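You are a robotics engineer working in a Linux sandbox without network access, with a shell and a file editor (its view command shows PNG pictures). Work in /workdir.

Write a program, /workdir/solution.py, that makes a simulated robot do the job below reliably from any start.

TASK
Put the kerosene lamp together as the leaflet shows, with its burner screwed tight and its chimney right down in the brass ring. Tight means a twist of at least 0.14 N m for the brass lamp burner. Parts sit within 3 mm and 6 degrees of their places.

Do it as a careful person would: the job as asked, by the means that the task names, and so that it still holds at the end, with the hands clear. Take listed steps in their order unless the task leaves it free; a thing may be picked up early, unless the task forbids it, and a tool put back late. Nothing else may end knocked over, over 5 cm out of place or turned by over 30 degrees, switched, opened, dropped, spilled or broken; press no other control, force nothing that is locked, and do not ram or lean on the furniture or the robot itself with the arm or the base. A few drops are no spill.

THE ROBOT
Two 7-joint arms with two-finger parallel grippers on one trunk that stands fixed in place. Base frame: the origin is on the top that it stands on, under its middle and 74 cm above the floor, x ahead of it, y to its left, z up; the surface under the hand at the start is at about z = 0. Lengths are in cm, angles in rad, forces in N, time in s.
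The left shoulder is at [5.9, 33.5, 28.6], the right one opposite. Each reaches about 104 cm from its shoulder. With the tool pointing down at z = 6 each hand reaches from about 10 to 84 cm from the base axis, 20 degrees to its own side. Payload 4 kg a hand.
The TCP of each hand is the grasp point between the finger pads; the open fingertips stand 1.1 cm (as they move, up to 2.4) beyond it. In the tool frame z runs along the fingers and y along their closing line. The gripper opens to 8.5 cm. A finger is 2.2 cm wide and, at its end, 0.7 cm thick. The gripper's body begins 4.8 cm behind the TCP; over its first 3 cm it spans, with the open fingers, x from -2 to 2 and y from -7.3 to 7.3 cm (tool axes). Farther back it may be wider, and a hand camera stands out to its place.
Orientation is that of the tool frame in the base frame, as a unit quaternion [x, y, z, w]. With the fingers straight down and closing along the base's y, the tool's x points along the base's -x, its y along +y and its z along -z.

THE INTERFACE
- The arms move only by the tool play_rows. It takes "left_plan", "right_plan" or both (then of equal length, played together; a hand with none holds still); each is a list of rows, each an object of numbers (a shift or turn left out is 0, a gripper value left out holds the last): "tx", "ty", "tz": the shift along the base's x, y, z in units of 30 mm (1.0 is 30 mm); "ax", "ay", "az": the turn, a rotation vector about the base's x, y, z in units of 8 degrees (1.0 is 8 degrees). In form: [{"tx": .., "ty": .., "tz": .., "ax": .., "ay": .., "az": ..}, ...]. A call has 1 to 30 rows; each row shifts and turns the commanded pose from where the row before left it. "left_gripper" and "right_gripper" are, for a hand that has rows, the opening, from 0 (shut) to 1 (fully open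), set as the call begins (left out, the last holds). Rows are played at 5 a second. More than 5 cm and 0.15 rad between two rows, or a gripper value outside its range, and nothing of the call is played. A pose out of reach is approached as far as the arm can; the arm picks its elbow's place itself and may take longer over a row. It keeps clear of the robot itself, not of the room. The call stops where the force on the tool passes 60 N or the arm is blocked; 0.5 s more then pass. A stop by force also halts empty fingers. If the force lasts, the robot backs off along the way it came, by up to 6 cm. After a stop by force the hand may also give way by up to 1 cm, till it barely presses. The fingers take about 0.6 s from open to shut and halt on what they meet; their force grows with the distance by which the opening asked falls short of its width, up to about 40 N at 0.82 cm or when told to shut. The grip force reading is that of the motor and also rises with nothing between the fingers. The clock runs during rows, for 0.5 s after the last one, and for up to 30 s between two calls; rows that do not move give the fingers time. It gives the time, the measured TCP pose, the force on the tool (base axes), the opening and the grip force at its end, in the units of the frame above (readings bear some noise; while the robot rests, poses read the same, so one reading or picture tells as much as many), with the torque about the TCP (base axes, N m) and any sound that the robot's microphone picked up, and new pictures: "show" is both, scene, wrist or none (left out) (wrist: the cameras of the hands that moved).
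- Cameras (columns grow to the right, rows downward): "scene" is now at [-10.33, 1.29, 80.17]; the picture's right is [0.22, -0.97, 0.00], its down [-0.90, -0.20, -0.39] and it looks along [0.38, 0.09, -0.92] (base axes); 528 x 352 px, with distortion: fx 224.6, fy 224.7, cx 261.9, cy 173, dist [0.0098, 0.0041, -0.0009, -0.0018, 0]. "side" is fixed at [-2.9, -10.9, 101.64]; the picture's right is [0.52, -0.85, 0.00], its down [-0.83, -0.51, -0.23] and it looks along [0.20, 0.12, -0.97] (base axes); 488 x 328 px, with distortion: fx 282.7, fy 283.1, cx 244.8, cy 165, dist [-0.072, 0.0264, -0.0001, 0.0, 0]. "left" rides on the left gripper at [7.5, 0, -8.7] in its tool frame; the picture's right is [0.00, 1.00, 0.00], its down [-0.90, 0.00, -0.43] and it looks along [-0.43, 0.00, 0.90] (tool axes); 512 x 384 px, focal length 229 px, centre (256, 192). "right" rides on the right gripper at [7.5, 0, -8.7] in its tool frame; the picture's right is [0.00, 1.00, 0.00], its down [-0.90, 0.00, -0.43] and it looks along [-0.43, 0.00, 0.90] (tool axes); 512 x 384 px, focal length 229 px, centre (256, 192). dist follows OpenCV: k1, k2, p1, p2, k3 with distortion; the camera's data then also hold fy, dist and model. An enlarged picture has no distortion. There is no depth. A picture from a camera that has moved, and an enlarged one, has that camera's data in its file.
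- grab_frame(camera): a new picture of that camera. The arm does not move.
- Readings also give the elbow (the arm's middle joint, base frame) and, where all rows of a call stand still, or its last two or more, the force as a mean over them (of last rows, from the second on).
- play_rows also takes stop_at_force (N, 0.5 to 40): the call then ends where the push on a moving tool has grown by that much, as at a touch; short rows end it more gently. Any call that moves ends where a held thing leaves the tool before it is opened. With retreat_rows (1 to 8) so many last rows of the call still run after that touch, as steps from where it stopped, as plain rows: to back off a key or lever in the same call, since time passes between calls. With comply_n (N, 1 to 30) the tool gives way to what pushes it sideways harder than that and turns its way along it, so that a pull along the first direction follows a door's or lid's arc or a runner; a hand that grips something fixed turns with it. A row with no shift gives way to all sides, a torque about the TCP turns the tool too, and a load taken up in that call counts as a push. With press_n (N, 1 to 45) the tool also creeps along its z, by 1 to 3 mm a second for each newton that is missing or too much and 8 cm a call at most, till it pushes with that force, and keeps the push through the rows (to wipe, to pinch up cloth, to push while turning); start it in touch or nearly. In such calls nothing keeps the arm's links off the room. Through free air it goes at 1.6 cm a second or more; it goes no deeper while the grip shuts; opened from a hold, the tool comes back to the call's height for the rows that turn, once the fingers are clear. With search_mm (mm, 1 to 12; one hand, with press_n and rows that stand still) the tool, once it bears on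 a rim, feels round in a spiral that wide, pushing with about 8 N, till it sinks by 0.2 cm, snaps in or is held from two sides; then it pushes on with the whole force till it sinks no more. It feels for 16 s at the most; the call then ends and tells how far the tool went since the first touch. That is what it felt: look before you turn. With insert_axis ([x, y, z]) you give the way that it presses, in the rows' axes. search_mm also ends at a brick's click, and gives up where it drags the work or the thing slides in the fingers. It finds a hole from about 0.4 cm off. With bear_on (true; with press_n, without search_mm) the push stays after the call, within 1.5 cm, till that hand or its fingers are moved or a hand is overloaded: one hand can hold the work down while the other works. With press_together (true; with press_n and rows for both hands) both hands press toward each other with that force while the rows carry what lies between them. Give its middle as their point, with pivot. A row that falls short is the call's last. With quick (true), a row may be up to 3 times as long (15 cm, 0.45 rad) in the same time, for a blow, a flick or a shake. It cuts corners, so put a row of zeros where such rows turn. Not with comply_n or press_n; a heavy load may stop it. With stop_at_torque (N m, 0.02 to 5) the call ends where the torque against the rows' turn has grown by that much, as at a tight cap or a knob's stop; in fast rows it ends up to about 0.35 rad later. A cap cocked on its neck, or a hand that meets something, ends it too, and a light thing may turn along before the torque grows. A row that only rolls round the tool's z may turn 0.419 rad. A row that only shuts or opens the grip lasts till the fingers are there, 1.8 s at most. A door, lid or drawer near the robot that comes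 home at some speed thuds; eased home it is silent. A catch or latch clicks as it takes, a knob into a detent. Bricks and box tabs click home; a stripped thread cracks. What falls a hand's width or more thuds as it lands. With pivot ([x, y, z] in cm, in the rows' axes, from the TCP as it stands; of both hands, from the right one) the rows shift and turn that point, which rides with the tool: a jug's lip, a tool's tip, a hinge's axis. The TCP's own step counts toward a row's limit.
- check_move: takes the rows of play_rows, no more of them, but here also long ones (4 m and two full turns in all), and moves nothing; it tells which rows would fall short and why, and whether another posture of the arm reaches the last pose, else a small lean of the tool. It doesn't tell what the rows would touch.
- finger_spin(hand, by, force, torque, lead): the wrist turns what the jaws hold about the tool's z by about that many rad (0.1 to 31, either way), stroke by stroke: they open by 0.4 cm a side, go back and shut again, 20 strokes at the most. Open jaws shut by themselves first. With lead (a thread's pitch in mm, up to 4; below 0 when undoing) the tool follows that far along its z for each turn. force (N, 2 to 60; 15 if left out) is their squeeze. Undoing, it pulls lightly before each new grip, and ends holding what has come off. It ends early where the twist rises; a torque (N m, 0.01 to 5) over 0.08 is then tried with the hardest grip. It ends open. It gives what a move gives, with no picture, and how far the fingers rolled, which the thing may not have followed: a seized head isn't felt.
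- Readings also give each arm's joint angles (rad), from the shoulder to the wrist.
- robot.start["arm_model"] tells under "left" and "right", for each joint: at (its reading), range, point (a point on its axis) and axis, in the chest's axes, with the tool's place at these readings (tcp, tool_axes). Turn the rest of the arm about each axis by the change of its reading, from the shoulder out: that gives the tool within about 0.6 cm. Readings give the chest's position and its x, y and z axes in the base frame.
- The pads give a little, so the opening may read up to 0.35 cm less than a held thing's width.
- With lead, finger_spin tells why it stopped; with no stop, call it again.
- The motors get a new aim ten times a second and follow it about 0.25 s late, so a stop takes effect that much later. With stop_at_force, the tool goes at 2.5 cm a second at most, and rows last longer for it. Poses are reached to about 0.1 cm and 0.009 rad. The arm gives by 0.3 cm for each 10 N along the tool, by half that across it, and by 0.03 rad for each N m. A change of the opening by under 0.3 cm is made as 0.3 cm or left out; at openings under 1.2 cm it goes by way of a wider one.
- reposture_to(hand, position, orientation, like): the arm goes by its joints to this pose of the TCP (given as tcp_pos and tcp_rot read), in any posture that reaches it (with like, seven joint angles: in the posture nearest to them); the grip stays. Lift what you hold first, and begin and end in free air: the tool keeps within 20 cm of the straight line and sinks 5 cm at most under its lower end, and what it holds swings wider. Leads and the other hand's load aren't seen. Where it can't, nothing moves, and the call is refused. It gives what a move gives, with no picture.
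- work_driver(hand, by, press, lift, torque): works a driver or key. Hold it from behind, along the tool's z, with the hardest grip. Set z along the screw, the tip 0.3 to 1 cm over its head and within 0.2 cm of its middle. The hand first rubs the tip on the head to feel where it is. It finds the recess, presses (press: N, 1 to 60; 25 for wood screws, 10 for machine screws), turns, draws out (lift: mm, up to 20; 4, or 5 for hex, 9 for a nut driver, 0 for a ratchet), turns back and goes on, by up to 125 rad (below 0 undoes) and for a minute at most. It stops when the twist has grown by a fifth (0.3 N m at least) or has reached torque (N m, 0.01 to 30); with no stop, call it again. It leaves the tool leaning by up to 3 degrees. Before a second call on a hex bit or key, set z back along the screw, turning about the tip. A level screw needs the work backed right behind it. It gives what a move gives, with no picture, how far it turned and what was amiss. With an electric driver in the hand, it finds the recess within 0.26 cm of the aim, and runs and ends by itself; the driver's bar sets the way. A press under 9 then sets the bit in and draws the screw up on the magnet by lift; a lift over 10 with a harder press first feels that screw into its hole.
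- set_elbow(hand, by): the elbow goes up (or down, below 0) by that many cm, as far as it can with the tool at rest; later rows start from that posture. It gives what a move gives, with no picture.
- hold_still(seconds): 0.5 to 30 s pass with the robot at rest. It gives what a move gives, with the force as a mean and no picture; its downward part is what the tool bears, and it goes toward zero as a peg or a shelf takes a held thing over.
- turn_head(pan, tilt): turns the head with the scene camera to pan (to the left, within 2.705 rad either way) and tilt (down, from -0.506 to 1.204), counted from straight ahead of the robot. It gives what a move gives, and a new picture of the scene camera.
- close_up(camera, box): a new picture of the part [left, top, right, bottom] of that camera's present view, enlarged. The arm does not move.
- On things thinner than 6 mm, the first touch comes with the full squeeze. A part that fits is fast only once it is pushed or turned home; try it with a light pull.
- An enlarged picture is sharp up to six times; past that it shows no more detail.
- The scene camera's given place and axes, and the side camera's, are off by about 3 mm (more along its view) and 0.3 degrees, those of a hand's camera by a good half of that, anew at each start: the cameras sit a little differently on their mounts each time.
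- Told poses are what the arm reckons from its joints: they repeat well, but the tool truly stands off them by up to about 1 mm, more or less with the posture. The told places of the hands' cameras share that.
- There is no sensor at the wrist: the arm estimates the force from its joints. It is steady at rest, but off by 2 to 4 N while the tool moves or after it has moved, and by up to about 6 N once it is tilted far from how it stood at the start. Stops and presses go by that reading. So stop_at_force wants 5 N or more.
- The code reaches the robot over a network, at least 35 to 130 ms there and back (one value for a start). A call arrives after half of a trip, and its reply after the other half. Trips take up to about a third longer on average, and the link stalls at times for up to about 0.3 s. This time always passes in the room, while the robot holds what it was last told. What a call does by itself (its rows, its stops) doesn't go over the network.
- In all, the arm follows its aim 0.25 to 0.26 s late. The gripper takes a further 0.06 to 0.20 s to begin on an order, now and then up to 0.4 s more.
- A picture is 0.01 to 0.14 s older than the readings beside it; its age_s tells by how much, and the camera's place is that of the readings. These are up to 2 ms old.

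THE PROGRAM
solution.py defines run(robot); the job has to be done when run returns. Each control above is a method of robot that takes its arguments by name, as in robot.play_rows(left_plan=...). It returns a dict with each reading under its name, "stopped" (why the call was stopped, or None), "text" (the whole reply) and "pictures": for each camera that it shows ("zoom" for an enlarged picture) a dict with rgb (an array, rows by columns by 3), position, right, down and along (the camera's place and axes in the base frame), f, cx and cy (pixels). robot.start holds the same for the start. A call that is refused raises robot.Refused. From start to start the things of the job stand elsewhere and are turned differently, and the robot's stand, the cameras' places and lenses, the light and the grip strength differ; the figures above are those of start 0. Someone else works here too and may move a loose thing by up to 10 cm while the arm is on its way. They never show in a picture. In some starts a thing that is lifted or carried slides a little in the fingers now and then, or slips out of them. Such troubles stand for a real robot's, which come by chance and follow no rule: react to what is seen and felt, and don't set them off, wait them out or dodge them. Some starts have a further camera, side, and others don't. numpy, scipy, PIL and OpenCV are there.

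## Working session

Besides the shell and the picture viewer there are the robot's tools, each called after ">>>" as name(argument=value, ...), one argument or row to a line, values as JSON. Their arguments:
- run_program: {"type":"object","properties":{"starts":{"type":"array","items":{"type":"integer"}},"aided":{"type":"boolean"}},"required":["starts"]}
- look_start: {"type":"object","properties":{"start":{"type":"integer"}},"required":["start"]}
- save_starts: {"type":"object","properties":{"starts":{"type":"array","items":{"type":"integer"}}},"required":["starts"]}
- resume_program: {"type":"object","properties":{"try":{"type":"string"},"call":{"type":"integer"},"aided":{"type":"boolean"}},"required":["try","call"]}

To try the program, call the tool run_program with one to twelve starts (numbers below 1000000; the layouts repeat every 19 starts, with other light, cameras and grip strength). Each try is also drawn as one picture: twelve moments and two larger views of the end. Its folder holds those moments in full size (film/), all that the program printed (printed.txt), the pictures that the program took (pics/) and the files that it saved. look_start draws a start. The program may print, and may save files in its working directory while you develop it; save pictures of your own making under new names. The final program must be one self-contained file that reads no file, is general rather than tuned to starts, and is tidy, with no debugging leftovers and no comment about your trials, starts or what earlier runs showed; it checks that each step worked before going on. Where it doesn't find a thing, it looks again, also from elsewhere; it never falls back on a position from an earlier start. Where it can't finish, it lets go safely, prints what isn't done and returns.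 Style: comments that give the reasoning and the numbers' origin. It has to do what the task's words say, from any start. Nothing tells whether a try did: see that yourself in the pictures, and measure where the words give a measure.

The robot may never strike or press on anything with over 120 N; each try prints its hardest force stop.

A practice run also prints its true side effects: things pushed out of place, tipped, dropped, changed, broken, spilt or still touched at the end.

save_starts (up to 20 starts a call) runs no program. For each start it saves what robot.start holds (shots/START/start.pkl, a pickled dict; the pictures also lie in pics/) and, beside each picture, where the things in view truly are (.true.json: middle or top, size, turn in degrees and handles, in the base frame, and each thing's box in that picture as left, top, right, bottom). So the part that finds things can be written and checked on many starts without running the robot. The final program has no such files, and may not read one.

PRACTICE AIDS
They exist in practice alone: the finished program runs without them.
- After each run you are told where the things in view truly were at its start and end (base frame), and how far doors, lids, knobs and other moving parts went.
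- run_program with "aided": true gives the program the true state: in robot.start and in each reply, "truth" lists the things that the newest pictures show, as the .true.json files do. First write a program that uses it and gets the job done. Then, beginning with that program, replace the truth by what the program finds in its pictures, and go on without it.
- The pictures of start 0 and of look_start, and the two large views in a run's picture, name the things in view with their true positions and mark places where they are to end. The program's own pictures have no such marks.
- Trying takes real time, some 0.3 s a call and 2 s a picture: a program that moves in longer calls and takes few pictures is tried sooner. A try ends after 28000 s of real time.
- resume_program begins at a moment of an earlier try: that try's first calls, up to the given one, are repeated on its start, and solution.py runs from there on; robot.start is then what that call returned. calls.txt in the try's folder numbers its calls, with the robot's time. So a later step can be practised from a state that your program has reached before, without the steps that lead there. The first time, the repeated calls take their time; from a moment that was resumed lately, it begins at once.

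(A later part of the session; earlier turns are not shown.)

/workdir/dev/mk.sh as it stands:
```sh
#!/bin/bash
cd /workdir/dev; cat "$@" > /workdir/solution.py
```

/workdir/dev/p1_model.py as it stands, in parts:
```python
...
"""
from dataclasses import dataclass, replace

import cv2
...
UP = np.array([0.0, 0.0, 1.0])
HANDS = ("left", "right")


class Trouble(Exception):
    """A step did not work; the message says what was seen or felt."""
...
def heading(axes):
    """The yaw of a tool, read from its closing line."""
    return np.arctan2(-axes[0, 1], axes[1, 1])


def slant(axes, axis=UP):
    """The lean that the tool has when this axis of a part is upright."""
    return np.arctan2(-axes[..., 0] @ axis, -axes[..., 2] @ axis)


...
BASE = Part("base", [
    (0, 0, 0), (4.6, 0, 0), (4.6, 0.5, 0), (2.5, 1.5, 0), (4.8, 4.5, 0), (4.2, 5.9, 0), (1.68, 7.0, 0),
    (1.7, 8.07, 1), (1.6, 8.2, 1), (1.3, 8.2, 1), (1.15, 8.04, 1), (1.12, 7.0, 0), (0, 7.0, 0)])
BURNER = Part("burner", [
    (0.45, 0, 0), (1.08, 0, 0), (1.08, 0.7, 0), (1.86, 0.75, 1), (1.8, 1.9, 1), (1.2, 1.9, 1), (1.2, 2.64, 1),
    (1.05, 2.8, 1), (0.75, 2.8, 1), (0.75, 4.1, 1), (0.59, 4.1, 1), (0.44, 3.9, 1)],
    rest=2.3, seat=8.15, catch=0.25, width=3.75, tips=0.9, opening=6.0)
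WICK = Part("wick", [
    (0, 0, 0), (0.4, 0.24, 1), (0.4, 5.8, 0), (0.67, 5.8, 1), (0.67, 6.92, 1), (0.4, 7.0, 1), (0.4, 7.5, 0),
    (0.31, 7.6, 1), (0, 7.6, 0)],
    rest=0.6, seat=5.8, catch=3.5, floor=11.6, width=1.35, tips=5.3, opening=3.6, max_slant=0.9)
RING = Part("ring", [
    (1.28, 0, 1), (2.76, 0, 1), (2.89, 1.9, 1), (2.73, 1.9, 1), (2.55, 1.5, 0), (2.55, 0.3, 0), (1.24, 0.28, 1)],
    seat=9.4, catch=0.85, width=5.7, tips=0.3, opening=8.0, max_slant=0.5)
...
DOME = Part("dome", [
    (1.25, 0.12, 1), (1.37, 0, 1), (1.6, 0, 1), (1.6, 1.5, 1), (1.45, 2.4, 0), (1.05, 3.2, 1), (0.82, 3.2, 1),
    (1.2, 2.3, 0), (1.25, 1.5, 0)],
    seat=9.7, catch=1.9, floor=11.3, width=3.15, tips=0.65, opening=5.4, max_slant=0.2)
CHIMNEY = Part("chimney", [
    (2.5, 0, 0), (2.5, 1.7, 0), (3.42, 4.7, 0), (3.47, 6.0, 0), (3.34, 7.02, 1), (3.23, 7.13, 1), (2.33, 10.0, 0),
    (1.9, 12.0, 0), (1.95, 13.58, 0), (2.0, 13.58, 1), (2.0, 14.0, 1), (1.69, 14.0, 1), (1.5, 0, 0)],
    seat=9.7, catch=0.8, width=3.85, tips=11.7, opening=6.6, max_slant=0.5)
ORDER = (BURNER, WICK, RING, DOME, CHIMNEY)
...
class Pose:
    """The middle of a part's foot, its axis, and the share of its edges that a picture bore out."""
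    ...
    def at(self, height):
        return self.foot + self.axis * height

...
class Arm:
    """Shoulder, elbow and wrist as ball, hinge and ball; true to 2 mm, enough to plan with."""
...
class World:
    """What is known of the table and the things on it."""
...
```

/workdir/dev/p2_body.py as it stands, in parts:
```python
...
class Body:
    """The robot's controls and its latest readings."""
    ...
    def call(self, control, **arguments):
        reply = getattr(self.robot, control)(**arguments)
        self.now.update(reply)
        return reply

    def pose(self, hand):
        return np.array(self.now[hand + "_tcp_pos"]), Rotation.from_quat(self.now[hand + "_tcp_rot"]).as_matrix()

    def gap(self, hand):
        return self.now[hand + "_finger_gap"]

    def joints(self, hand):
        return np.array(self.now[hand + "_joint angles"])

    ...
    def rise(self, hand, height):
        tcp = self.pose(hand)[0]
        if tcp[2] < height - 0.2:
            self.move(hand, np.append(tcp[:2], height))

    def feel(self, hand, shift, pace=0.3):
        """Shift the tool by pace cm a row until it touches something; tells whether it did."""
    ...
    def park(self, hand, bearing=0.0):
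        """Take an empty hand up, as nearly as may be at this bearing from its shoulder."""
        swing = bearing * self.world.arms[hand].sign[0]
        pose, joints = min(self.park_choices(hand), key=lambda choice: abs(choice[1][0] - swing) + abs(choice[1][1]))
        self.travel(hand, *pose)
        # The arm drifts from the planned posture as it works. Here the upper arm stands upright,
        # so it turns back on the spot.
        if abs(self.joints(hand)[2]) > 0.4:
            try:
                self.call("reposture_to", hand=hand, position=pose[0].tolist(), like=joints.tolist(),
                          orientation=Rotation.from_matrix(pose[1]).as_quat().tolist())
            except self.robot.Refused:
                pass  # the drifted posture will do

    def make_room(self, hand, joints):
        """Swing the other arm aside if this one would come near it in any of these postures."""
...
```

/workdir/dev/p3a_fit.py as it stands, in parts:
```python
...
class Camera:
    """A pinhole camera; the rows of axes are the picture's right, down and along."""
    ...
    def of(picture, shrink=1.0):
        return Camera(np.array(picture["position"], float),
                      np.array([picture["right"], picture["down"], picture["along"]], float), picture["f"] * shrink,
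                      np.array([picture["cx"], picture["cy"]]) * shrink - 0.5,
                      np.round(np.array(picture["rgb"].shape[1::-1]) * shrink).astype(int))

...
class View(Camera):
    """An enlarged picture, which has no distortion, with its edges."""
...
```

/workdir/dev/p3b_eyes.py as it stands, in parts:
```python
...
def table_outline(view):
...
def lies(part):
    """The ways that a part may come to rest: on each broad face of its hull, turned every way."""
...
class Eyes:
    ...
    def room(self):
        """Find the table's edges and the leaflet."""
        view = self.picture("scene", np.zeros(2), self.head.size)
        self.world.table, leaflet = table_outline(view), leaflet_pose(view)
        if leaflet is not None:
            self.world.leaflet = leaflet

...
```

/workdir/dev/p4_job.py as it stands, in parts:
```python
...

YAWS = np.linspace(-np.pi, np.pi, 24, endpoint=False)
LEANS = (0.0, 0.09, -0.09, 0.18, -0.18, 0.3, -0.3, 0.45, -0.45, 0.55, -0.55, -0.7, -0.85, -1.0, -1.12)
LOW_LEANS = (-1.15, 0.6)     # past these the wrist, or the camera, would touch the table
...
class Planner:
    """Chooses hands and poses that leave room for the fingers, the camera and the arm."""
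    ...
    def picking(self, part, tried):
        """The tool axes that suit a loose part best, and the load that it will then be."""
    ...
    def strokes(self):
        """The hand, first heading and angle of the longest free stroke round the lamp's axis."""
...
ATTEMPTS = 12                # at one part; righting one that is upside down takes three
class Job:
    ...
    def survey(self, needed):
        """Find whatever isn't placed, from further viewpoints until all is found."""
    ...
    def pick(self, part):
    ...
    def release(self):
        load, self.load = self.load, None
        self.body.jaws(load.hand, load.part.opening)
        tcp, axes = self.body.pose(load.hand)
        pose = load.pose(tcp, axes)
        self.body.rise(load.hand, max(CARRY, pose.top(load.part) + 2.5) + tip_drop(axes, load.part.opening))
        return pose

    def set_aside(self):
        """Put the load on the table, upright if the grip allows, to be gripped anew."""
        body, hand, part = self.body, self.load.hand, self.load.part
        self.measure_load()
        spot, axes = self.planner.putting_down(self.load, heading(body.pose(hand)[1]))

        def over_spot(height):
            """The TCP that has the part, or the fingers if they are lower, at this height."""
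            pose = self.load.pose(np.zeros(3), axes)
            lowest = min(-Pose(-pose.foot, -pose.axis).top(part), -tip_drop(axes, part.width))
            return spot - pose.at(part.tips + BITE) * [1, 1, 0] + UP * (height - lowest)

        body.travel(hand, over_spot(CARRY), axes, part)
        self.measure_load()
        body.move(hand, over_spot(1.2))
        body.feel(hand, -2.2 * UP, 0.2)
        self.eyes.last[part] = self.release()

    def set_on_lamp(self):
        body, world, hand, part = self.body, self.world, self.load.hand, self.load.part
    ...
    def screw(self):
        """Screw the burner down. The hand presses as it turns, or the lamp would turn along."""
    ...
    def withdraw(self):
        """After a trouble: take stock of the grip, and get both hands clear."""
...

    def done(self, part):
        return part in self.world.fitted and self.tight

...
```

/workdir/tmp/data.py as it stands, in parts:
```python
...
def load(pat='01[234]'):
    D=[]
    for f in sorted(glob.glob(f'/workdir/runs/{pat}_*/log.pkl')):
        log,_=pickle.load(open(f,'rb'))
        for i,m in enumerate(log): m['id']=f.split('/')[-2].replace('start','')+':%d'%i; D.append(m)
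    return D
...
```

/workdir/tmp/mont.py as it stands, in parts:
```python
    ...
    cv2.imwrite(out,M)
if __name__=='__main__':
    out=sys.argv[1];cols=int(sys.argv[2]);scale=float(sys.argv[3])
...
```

View /workdir/start0/pics/000_scene.png

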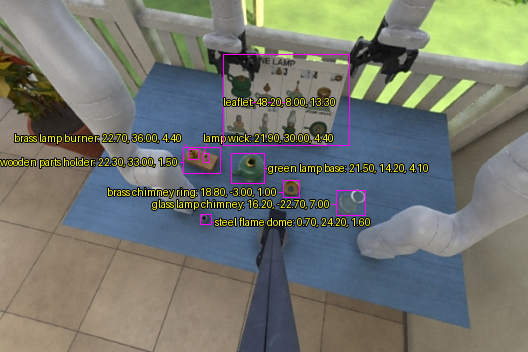

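```bash
cd /workdir && cat dev/fake_eyes.py; ls runs/014_start0 runs/014_start0/pics | head -40; cat shots/0/pics/000_scene.true.json | head -c 1500
```

```text
import pickle,time
CAMERA_MOUNT=np.array([7.5,0,-8.7])
NAMES={BASE:'green lamp base',BURNER:'brass lamp burner',WICK:'lamp wick',RING:'brass chimney ring',DOME:'steel flame dome',CHIMNEY:'glass lamp chimney'}
np.set_printoptions(precision=2,suppress=True,linewidth=200)
class Eyes:
    def __init__(s,body,world):
        s.b,s.w=body,world; s.T={}; s.log=[]; s.seen(body.robot.start); s.first=dict(s.T)
        oc=body.call
        def call(c,**a):
            t=time.time(); r=oc(c,**a); r['wall']=(t,time.time()); s.seen(r); s.calls.append((c,{k:(len(v) if 'plan' in k else v) for k,v in a.items()},{k:v for k,v in r.items() if k not in('pictures',)})); return r
        s.calls=[]; body.call=call; s.head=body.robot.start['pictures']['scene']
    def seen(s,r):
        for t in r.get('truth',[]): s.T[t['name']]=t
    def tfoot(s,part):
        t=s.T[NAMES[part]];c=np.array(t['centre'],float)
        if part is BASE: c[:2]+=1.7*np.array([np.cos(np.radians(t['yaw'])),np.sin(np.radians(t['yaw']))])
        c[2]-=part.height/2
        return c
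    def shot(s,cam,box,**meta):
        r=s.b.call('close_up',camera=cam,box=[int(round(x)) for x in box])
        m=dict(meta,cam=cam,pic=r['pictures']['zoom'],truth=dict(s.T),now={k:v for k,v in s.b.now.items() if k not in('pictures','truth','arm_model','text')},fitted=[p.name for p in s.w.fitted])
        s.log.append(m); s.save()
    def save(s): pickle.dump((s.log,s.calls),open('log.pkl','wb'))
    def zoom(s,hand,P,half,**meta):
        tcp,ax=s.b.pose(hand); v=(P-tcp)@ax-CAMERA_MOUNT
        z=v@[-.43,0,.903];u=256+229*v[1]/z;w=192+229*(v@[-.903,0,-.43])/z
        hh=np.clip(229*half/z,32,192);hw=hh*4/3
        u=np.clip(u,hw,512-hw);w=np.clip(w,hh,384-hh)
        s.shot(hand,[u-hw,w-hh,u+hw,w+hh],**meta)
    def room(s):
        s.head=s.b.call('turn_head',pan=0.0,tilt=1.2)['pictures']['scene']
        s.shot('scene',[0,0,528,352],kind='room')
        im=s.log[-1]['pic'];rgb=im['rgb'].astype(float)
        m=((rgb[...,2]>1.35*rgb[...,0])&(rgb[...,2]>rgb[...,1]*1.1)&(rgb[...,2]>70)).astype('u1')
        m=cv2.morphologyEx(m,cv2.MORPH_OPEN,np.ones((5,5)));n,l,st,_=cv2.connectedComponentsWithStats(m)
        v,u=np.nonzero(l==1+st[1:,4].argmax())
        d=np.outer((u-im['cx'])/im['f'],im['right'])+np.outer((v-im['cy'])/im['f'],im['down'])+im['along']
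        P=im['position']-d*(im['position'][2]/d[:,2:]);s.w.table=cv2.convexHull(P[:,:2].astype('f4'))
        t=s.T['leaflet'];a=np.radians(t['yaw']+90);s.w.leaflet=(t['centre'][0]-9.65*np.cos(a),t['centre'][1]-9.65*np.sin(a),a)
    def survey(s,load=None):
        if not s.w.foot:
            s.shot('scene',[0,0,528,352],kind='wide')
            for l in (44,176,308):
                for t in (70,160): s.shot('scene',[l,t,l+176,t+117],kind='tile')
            for h in HANDS:
                s.shot(h,[0,0,512,384],kind='wide')
                for l in (0,256): s.shot(h,[l,20,l+256,212],kind='tile')
        else:
            s.shot('scene',[0,0,528,352],kind='wide'); print('  resurvey',s.brief()); [s.shot(h,[0,0,512,384],kind='wide') for h in HANDS]
        for p in (BASE,)+ORDER: s.w.foot[p]=s.tfoot(p)
        for p in (BURNER,WICK):
            if p not in s.w.fitted and not load: s.w.holder[p]=s.w.foot[p].copy()
    def brief(s,parts=None): return [(p.name,s.T[NAMES[p]]['centre'],s.T[NAMES[p]]['tilt']) for p in parts or NAMES if NAMES[p] in s.T]
    def standing(s,hand,part):
        g=s.w.foot[part];s.zoom(hand,g+UP*part.height*.6,part.radius+part.height*.2+1.3,kind='standing',part=part.name,guess=g.copy())
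        f=s.tfoot(part)
        if np.linalg.norm(f-g)>1.2 or s.T[NAMES[part]]['tilt']>10:
            s.shot(hand,[0,0,512,384],kind='lost',part=part.name); raise Trouble(f'MOVED {g} {f} tcp {s.b.pose(hand)[0]} {s.brief([part])}')
        s.w.foot[part]=f; return f
    def lamp(s,hand):
        g=s.w.foot[BASE];top=max([8.2]+[p.seat+1.5 for p in s.w.fitted])
        s.zoom(hand,g+UP*top,4.0 if RING in s.w.fitted else 3.0,kind='lamp',guess=g.copy())
        f=s.tfoot(BASE)
        if np.linalg.norm(f-g)>0.6: print('  LAMP MOVED',g,f)
        s.w.foot[BASE]=f
    def held(s,hand,part,g):
        s.zoom(hand,g+UP*part.height*.6,part.radius+part.height*.25+.6,kind='held',part=part.name,guess=g.copy())
        f=s.tfoot(part); t=s.T[NAMES[part]]['tilt']
        if np.linalg.norm(f-g)>0.2 or t>1: print('  SLID',part.name,f-g,t)
        return f,UP
    def seated(s,hand,part):
        g=s.w.foot[part];s.zoom(hand,g+UP*part.height*.6,part.radius+part.height*.2+1.3,kind='seated',part=part.name,guess=g.copy())
        print('  seated',part.name,hand,s.tfoot(part)-s.tfoot(BASE)-UP*part.seat,s.T[NAMES[part]]['tilt'],'lean %.2f'%np.arccos(-s.b.pose(hand)[1][2,2]))
runs/014_start0:
calls.txt
film
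film.png
log.pkl
pics
printed.txt
solution.py

runs/014_start0/pics:
000_left.json
000_left.png
000_right.json
000_right.png
000_scene.json
000_scene.png
000_side.json
000_side.png
003_scene.json
003_scene.png
004_zoom.json
004_zoom.png
011_zoom.json
011_zoom.png
012_zoom.json
012_zoom.png
013_zoom.json
013_zoom.png
014_zoom.json
014_zoom.png
015_zoom.json
015_zoom.png
016_zoom.json
016_zoom.png
017_zoom.json
017_zoom.png
018_zoom.json
018_zoom.png
019_zoom.json
019_zoom.png
{"time_s": 0.0, "things": [{"name": "green lamp base", "centre": [21.5, 14.2, 4.1], "size": [13.0, 9.6, 8.2], "yaw": -50.0, "tilt": 0, "foot_top_z": [0.0, 8.2], "box": [231, 153, 264, 183]}, {"name": "lamp wick", "centre": [21.9, 30.0, 4.4], "size": [1.4, 1.4, 7.6], "yaw": -98.0, "tilt": 0, "foot_top_z": [0.6, 8.2], "box": [203, 153, 209, 162]}, {"name": "brass chimney ring", "centre": [18.8, -3.0, 1.0], "size": [5.8, 5.8, 1.9], "yaw": -40.0, "tilt": 0, "foot_top_z": [0.0, 1.9], "box": [283, 180, 299, 197]}, {"name": "steel flame dome", "centre": [0.7, 24.2, 1.6], "size": [3.2, 3.2, 3.2], "yaw": -175.0, "tilt": 0, "foot_top_z": [0.0, 3.2], "box": [200, 214, 211, 224]}, {"name": "glass lamp chimney", "centre": [16.2, -22.7, 7.0], "size": [6.9, 6.7, 14.0], "yaw": 48.0, "tilt": 0, "foot_top_z": [0.0, 14.0], "box": [336, 190, 365, 215]}, {"name": "brass lamp burner", "centre": [22.7, 36.0, 4.4], "size": [3.8, 3.8, 4.1], "yaw": -98.0, "tilt": 0, "foot_top_z": [2.3, 6.4], "box": [188, 149, 198, 159]}, {"name": "leaflet", "centre": [48.2, 8.0, 13.3], "size": [42.0, 19.3, 26.5], "yaw": -86.0, "tilt": 0, "foot_top_z": [0.0, 26.5], "box": [223, 54, 349, 145]}, {"name": "wooden parts holder", "centre": [22.3, 33.0, 1.5], "size": [12.0, 6.0, 3.0], "yaw": -98.0, "tilt": 0, "foot_top_z": [0.0, 3.0], "box": [183, 147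, 220, 173]}]}
```

```bash
cd /workdir && cp solution.py dev/old/solution_aided.py && dev/mk.sh p1_model.py p2_body.py p3a_fit.py p3b_eyes.py p4_job.py && cat > tmp/offplan.py <<'EOF'
import sys,pickle,json,glob,time;sys.path.insert(0,'/workdir')
import solution as S
from solution import *
np.set_printoptions(precision=2,suppress=True,linewidth=200)
N={BASE:'green lamp base',BURNER:'brass lamp burner',WICK:'lamp wick',RING:'brass chimney ring',DOME:'steel flame dome',CHIMNEY:'glass lamp chimney'}
def truth(i):
    T={}
    for f in glob.glob(f'/workdir/shots/{i}/pics/*.true.json'):
        for t in json.load(open(f))['things']: T[t['name']]=t
    return T
def world(i):
    s=pickle.load(open(f'/workdir/shots/{i}/start.pkl','rb'));T=truth(i)
    w=World({h:Arm(s,h) for h in HANDS})
    for p,n in N.items():
        t=T[n];c=np.array(t['centre'],float);c[2]=p.rest
        if p is BASE:c[:2]+=1.7*np.array([np.cos(np.radians(t['yaw'])),np.sin(np.radians(t['yaw']))])
        w.pose[p]=Pose(c,UP)
    b,k=w.pose[BURNER].foot,w.pose[WICK].foot
    w.holder=np.append((b+k)[:2]/2,np.arctan2(*(k-b)[1::-1]))
    t=T['leaflet'];a=np.radians(t['yaw']+90);w.leaflet=np.array([t['centre'][0]-9.65*np.cos(a),t['centre'][1]-9.65*np.sin(a),a])
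    w.table=table_outline(View(s['pictures']['scene']))
    mounts={}
    for hand in HANDS:
        camera=Camera.of(s['pictures'][hand]);tcp,axes=np.array(s[hand+'_tcp_pos']),Rotation.from_quat(s[hand+'_tcp_rot']).as_matrix()
        mounts[hand]=replace(camera, origin=(camera.origin - tcp) @ axes, axes=camera.axes @ axes)
    return w,Planner(w,mounts)
if __name__=='__main__':
  for p in ORDER:
    L=list(lies(p));u={}
    for q in L:u.setdefault((round(q.foot[2],2),round(q.axis[2],2)),[]).append(q)
    print(p.name,{k:len(v) for k,v in u.items()})
  for i in range(19):
    w,P=world(i);o=[];t0=time.time()
    for p in ORDER:
        try: ax,l=P.picking(p,[]);o.append('%s:%s%+.2f%s'%(p.name,l.hand[0],slant(ax),'' if l.for_lamp else ' RELAY'))
        except Trouble as e:o.append(p.name+':NONE')
        w.pose.pop(p);w.fitted[p]=p.seat
        if p is BURNER: o.append('screw:%s %.1f'%P.strokes()[::2])
    print(i,*o,'%.1fs'%(time.time()-t0))
EOF
python3 tmp/offplan.py
```

```text
burner {(np.float64(1.9), np.float64(-0.05)): 29, (np.float64(2.44), np.float64(-0.43)): 26, (np.float64(4.1), np.float64(-1.0)): 1, (np.float64(0.0), np.float64(1.0)): 1, (np.float64(0.75), np.float64(0.72)): 20}
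wick {(np.float64(0.39), np.float64(0.05)): 53, (np.float64(0.67), np.float64(0.0)): 54}
ring {(np.float64(1.9), np.float64(-1.0)): 1, (np.float64(0.0), np.float64(1.0)): 1, (np.float64(2.75), np.float64(0.07)): 41}
dome {(np.float64(3.2), np.float64(-1.0)): 1, (np.float64(0.0), np.float64(1.0)): 1, (np.float64(1.6), np.float64(0.0)): 23}
chimney {(np.float64(4.2), np.float64(-0.13)): 97, (np.float64(4.6), np.float64(-0.19)): 96, (np.float64(14.0), np.float64(-1.0)): 1, (np.float64(0.0), np.float64(1.0)): 1, (np.float64(2.45), np.float64(0.19)): 96, (np.float64(3.24), np.float64(0.04)): 98}
0 burner:r-0.18 screw:right 3.1 wick:r+0.00 ring:l+0.00 dome:r+0.18 chimney:l+0.09 0.6s
1 burner:r+0.09 screw:left 3.1 wick:r+0.00 ring:l+0.00 dome:l+0.00 chimney:r+0.09 0.6s
2 burner:l+0.18 screw:right 3.1 wick:l+0.09 ring:r+0.00 dome:l+0.09 chimney:l+0.00 0.6s
3 burner:r+0.18 screw:left 3.1 wick:r+0.09 ring:r+0.00 dome:l+0.09 chimney:l+0.00 0.6s
4 burner:r-0.09 screw:right 3.1 wick:r+0.00 ring:l+0.00 dome:l+0.00 chimney:r+0.00 0.6s
5 burner:r+0.00 screw:left 3.1 wick:r+0.00 ring:l+0.00 dome:l+0.00 chimney:r+0.00 0.6s
6 burner:l+0.18 screw:right 3.1 wick:r-0.09 ring:r+0.09 dome:r+0.00 chimney:l+0.00 0.7s
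7 burner:l+0.00 screw:right 3.1 wick:l+0.00 ring:l+0.00 dome:r+0.00 chimney:r+0.00 0.6s
8 burner:r+0.00 screw:left 3.1 wick:r+0.00 ring:l+0.00 dome:l+0.00 chimney:r+0.00 0.7s
9 burner:r-0.09 screw:left 3.1 wick:r+0.00 ring:l+0.00 dome:l+0.00 chimney:r+0.09 0.6s
10 burner:r+0.18 screw:left 2.3 wick:r+0.09 ring:l+0.00 dome:l+0.00 chimney:r+0.00 0.7s
11 burner:l+0.00 screw:right 3.1 wick:l+0.00 ring:r-0.09 dome:l+0.00 chimney:r+0.00 0.6s
12 burner:l+0.30 screw:right 3.1 wick:l+0.45 ring:l+0.00 dome:l+0.09 chimney:l+0.00 0.6s
13 burner:r+0.00 screw:right 3.1 wick:r+0.00 ring:l+0.30 dome:l+0.00 chimney:r+0.09 0.6s
14 burner:l+0.18 screw:right 2.3 wick:l+0.18 ring:r+0.00 dome:r+0.00 chimney:l+0.09 0.6s
15 burner:r+0.00 screw:left 3.1 wick:r+0.00 ring:l+0.00 dome:r+0.00 chimney:r+0.00 0.6s
16 burner:l+0.55 screw:right 3.1 wick:r+0.09 ring:l+0.00 dome:l+0.00 chimney:r+0.18 0.6s
17 burner:l+0.00 screw:right 3.1 wick:l-0.09 ring:l-0.09 dome:l+0.00 chimney:r+0.00 0.6s
18 burner:r+0.09 screw:right 3.1 wick:r+0.00 ring:l+0.09 dome:r+0.00 chimney:r+0.00 0.6s
```

```bash
cd /workdir && python3 - <<'EOF'
import re
def sub(f,a,b):
    s=open(f).read(); assert s.count(a)==1,(f,a,s.count(a)); open(f,'w').write(s.replace(a,b))
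sub('dev/p1_model.py','from dataclasses import dataclass, replace\n','from contextlib import suppress\nfrom dataclasses import dataclass, replace\n')
sub('dev/p1_model.py','HANDS = ("left", "right")\n','HANDS = ("left", "right")\nYAWS = np.linspace(-np.pi, np.pi, 24, endpoint=False)\n')
sub('dev/p4_job.py','YAWS = np.linspace(-np.pi, np.pi, 24, endpoint=False)\n','')
sub('dev/p2_body.py','''        reply = getattr(self.robot, control)(**arguments)
        self.now.update(reply)''','''        try:
            reply = getattr(self.robot, control)(**arguments)
        except self.robot.Refused as refusal:
            raise Trouble(f"{control} was refused: {refusal}") from refusal
        self.now.update(reply)''')
sub('dev/p2_body.py','''            try:
                self.call("reposture_to", hand=hand, position=pose[0].tolist(), like=joints.tolist(),
                          orientation=Rotation.from_matrix(pose[1]).as_quat().tolist())
            except self.robot.Refused:
                pass  # the drifted posture will do
''','''            with suppress(Trouble):  # if it is refused, the drifted posture will do
                self.call("reposture_to", hand=hand, position=pose[0].tolist(), like=joints.tolist(),
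                          orientation=Rotation.from_matrix(pose[1]).as_quat().tolist())
''')
s=open('dev/p4_job.py').read()
i=s.index('    def done(self, part):')
s=s[:i]+'''    def to_do(self):
        return [part for part in ORDER if part not in self.world.fitted or (part is BURNER and not self.tight)]

    def prepare(self):
        """Lift the hands, which may start over the leaflet and in the head's way, and see the room."""
        for hand in HANDS:
            self.body.rise(hand, 42)
        self.eyes.room()
        for hand in sorted(HANDS, key=lambda hand: abs(self.body.pose(hand)[0][1])):
            self.body.park(hand)
        self.eyes.room()

    def advance(self, part):
        """Take a part a step further: to a better grip, or to its place."""
        self.survey((BASE, part))
        if part not in self.world.fitted:
            if self.load is None:
                self.pick(part)
            if not self.load.for_lamp:
                return self.set_aside()
            self.set_on_lamp()
        if not self.tight:
            self.screw()

    def persist(self, step, finished, what):
        """Repeat a step until it is finished, getting clear after each trouble."""
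        for _ in range(ATTEMPTS):
            try:
                step()
            except Trouble as trouble:
                print(f"{what}: {trouble}")
                with suppress(Trouble):
                    self.withdraw()
            if finished():
                return
        raise Trouble(f"giving up on the {what}")

    def do(self):
        self.persist(self.prepare, lambda: self.world.leaflet is not None, "room")
        for part in ORDER:
            self.tried = []
            self.persist(lambda: self.advance(part), lambda: part not in self.to_do(), part.name)
            for hand in HANDS:
                if abs(self.body.joints(hand)[2]) > 1.0:
                    with suppress(Trouble):
                        self.body.park(hand)

    def leave(self):
        """Put down whatever is still held, and take the hands away."""
        if self.load:
            with suppress(Trouble):
                self.set_aside()
        if self.load:  # no free spot was reached, so it goes down where it is
            with suppress(Trouble):
                self.body.feel(self.load.hand, -UP * self.body.pose(self.load.hand)[0][2])
                self.release()
        if self.busy:
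            with suppress(Trouble):
                self.body.park(self.busy)


def run(robot):
    job = Job(robot)
    try:
        job.do()
    except Trouble as trouble:
        print(trouble)
    job.leave()
    left = ", ".join(part.name for part in job.to_do())
    print(f"Not done: {left}" if left else "The lamp is put together, and its burner is tight.")
'''
s=s.replace('''        self.eyes.last[part] = self.release()
''','''        self.eyes.last[part] = self.release()
        self.tried = []
''')
open('dev/p4_job.py','w').write(s)
EOF
cat > dev/hooks.py <<'EOF'


# ======== development hooks (not part of the final program)
import pickle,time,traceback
np.set_printoptions(precision=2,suppress=True,linewidth=250)
NAMES={BASE:'green lamp base',BURNER:'brass lamp burner',WICK:'lamp wick',RING:'brass chimney ring',DOME:'steel flame dome',CHIMNEY:'glass lamp chimney'}
class DEV: T={};log=[];calls=[];job=None;clock=0;cpu=time.process_time();tag=[];twists=[]
def trace(*a):
    with open('trace.txt','a') as f: print('%3d %5.1f p%-3d'%(len(DEV.calls),DEV.clock,len(DEV.log)-1),' '*len(DEV.tag),*a,file=f)
def tmid(part):
    t=DEV.T.get(NAMES[part])
    if t is None: return None
    c=np.array(t['centre'],float)
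    if part is BASE: c[:2]+=1.7*np.array([np.cos(np.radians(t['yaw'])),np.sin(np.radians(t['yaw']))])
    return c
def show(part,p):
    c=tmid(part);s='%s %.2f foot %s tilt %.1f'%(part.name,p.score,p.foot,np.degrees(np.arccos(np.clip(p.axis[2],-1,1))))
    return s if c is None else s+' ERR %s ttilt %s'%(p.at(part.height/2)-c,DEV.T[NAMES[part]]['tilt'])
_call=Body.call
def call(self,c,**a):
    cpu=time.process_time()-DEV.cpu;t=time.time();r=_call(self,c,**a);DEV.cpu=time.process_time()
    for x in r.get('truth',[]): DEV.T[x['name']]=x
    DEV.clock=r.get('clock',DEV.clock)
    DEV.calls.append((c,{k:(len(v) if 'plan' in k else v) for k,v in a.items()},dict({k:v for k,v in r.items() if k!='pictures'},wall=(t,time.time()),cpu=cpu)))
    if r.get('stopped'): trace('stopped:',r['stopped'][:90])
    if 'sound' in r: trace('sound',r['sound'])
    if c=='close_up':
        w=self.world
        DEV.log.append(dict(cam=a['camera'],box=a['box'],pic=r['pictures']['zoom'],truth=dict(DEV.T),tag=list(DEV.tag),call=len(DEV.calls),now={k:v for k,v in self.now.items() if k not in('pictures','truth','arm_model','text')},
            fitted={p.name:z for p,z in w.fitted.items()},pose={p.name:(q.foot.copy(),q.axis.copy()) for p,q in w.pose.items()},leaflet=w.leaflet,table=w.table))
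    return r
Body.call=call
def wrapm(cls,name,after=None,before=None):
    f=getattr(cls,name)
    def g(self,*a,**k):
        if before: trace(name,before(self,*a,**k))
        DEV.tag.append((name,[x.name if isinstance(x,Part) else (x.foot.copy(),x.axis.copy()) if isinstance(x,Pose) else x for x in a if isinstance(x,(Part,Pose,str,float))]))
        try: r=f(self,*a,**k)
        except Trouble as e:
            if not getattr(e,'told',0): trace('TROUBLE in',name,e);e.told=1
            raise
        finally: DEV.tag.pop()
        if after: trace(name,'->',after(self,r,*a,**k))
        return r
    setattr(cls,name,g)
def tr(*parts): return [(p.name,DEV.T[NAMES[p]]['centre'],DEV.T[NAMES[p]]['tilt'],DEV.T[NAMES[p]]['yaw']) for p in parts if NAMES[p] in DEV.T]
wrapm(Eyes,'examine',lambda s,r,n,p,g:n+' '+show(p,r)+' guess %.2f'%g.score)
wrapm(Eyes,'held',lambda s,r,h,p,g:show(p,r)+' off %s gap %s'%(r.foot-g.foot,s.body.gap(h)))
wrapm(Eyes,'on_lamp',lambda s,r,h,p,z:show(BASE,r[0]))
wrapm(Eyes,'lamp_under',lambda s,r,*a:r)
wrapm(Eyes,'seated',lambda s,r,h,p:(r,None if tmid(p) is None else tmid(p)-tmid(BASE)+UP*(4.1-p.seat-p.height/2),tr(p)))
wrapm(Eyes,'find',lambda s,r,*a:[p.name for p in r],lambda s,p,c:([x.name for x in p],c)) if 0 else None
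wrapm(Eyes,'tiles',lambda s,r,n:(n,len(r)))
wrapm(Eyes,'room',lambda s,r:(s.world.leaflet,DEV.T.get('leaflet',{}).get('centre'),DEV.T.get('leaflet',{}).get('yaw')))
wrapm(Eyes,'confirm')
wrapm(Planner,'picking',lambda s,r,p,t:(p.name,r[1].hand,'yaw %.2f lean %.2f'%(heading(r[0]),slant(r[0])),r[1].for_lamp))
wrapm(Job,'pick',lambda s,r,p:('gap',s.body.gap(s.busy)))
wrapm(Job,'set_on_lamp');wrapm(Job,'set_aside',None,lambda s:'');wrapm(Job,'screw',None,lambda s:'');wrapm(Job,'withdraw',None,lambda s:'');wrapm(Job,'survey')
wrapm(Job,'release',None,lambda s:('tcp',s.body.pose(s.load.hand)[0],'foot',s.load.pose(*s.body.pose(s.load.hand)).foot,'F',s.body.now[s.load.hand+'_force']))
wrapm(Job,'sight_burner',lambda s,r,*a:(r,None if tmid(BURNER) is None else r+UP*2.05-tmid(BURNER),tr(BASE,BURNER)))
def _st(s,r,h,angle,pace,press):
    if pace<.1: DEV.twists.append(round(r[1],2))
    return 'asked %.2f turned %.2f twist %.2f press %s z %.2f'%(angle,r[0],r[1],press,s.body.pose(h)[0][2])
wrapm(Job,'stroke',_st)
wrapm(Body,'park',None,lambda s,*a:a)
_run=run
def run(robot):
    for x in robot.start.get('truth',[]): DEV.T[x['name']]=x
    try: _run(robot)
    except Exception: trace(traceback.format_exc());raise
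    finally:
        pickle.dump((DEV.log,DEV.calls),open('log.pkl','wb'));print('twists',DEV.twists,'t',DEV.clock,'cpu %.0f'%sum(c[2]['cpu'] for c in DEV.calls))
EOF
dev/mk.sh p1_model.py p2_body.py p3a_fit.py p3b_eyes.py p4_job.py hooks.py && python3 -c "import solution"; python3 - <<'EOF'
import pickle
log,calls=pickle.load(open('/workdir/runs/014_start2/log.pkl','rb'))
keys=set()
for c in calls: keys|=set(c[2].keys())
print(keys)
for c in calls:
    if any(w in c[2].get('text','') for w in('thud','click','sound','heard')): print(c[0],[l for l in c[2]['text'].split('\n') if any(w in l for w in('thud','click','sound','heard'))])
EOF
```

```text
{'chest position', 'left_finger_gap', '3.92 times; it has an f, cx and cy of its own', 'right_grasp_force', '3.03 times; it has an f, cx and cy of its own', '4.22 times; it has an f, cx and cy of its own', 'wall', '2.00 times; it has an f, cx and cy of its own', 'right_finger_gap', 'left_grasp_force', 'chest axes', 'left_torque', 'left_elbow', '2.67 times; it has an f, cx and cy of its own', 'right_joint angles', '1.00 times; it has an f, cx and cy of its own', '4.86 times; it has an f, cx and cy of its own', 'head pan, tilt', 'left_tcp_rot', '5.17 times; it has an f, cx and cy of its own', 'left_tcp_pos', 'right_tcp_pos', '5.91 times; it has an f, cx and cy of its own', '3.77 times; it has an f, cx and cy of its own', 'right_tcp_rot', '4.53 times; it has an f, cx and cy of its own', 'clock', '2.57 times; it has an f, cx and cy of its own', '2.89 times; it has an f, cx and cy of its own', '3.26 times; it has an f, cx and cy of its own', 'stopped in row 5 (left hand)', '4.99 times; it has an f, cx and cy of its own', "right joints allow a turn about the tool's z of", 'right_force', '3.12 times; it has an f, cx and cy of its own',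 "left joints allow a turn about the tool's z of", '5.95 times; it has an f, cx and cy of its own', 'right_elbow', '3.00 times; it has an f, cx and cy of its own', 'text', 'stopped', '4.41 times; it has an f, cx and cy of its own', '5.26 times; it has an f, cx and cy of its own', '3.04 times; it has an f, cx and cy of its own', '6.00 times; it has an f, cx and cy of its own', 'left_force', '4.79 times; it has an f, cx and cy of its own', 'left_mean force', 'left_joint angles', 'truth', 'right_torque', '5.89 times; it has an f, cx and cy of its own', '3.56 times; it has an f, cx and cy of its own', 'right_mean force', '1.01 times; it has an f, cx and cy of its own', '3.49 times; it has an f, cx and cy of its own'}
```

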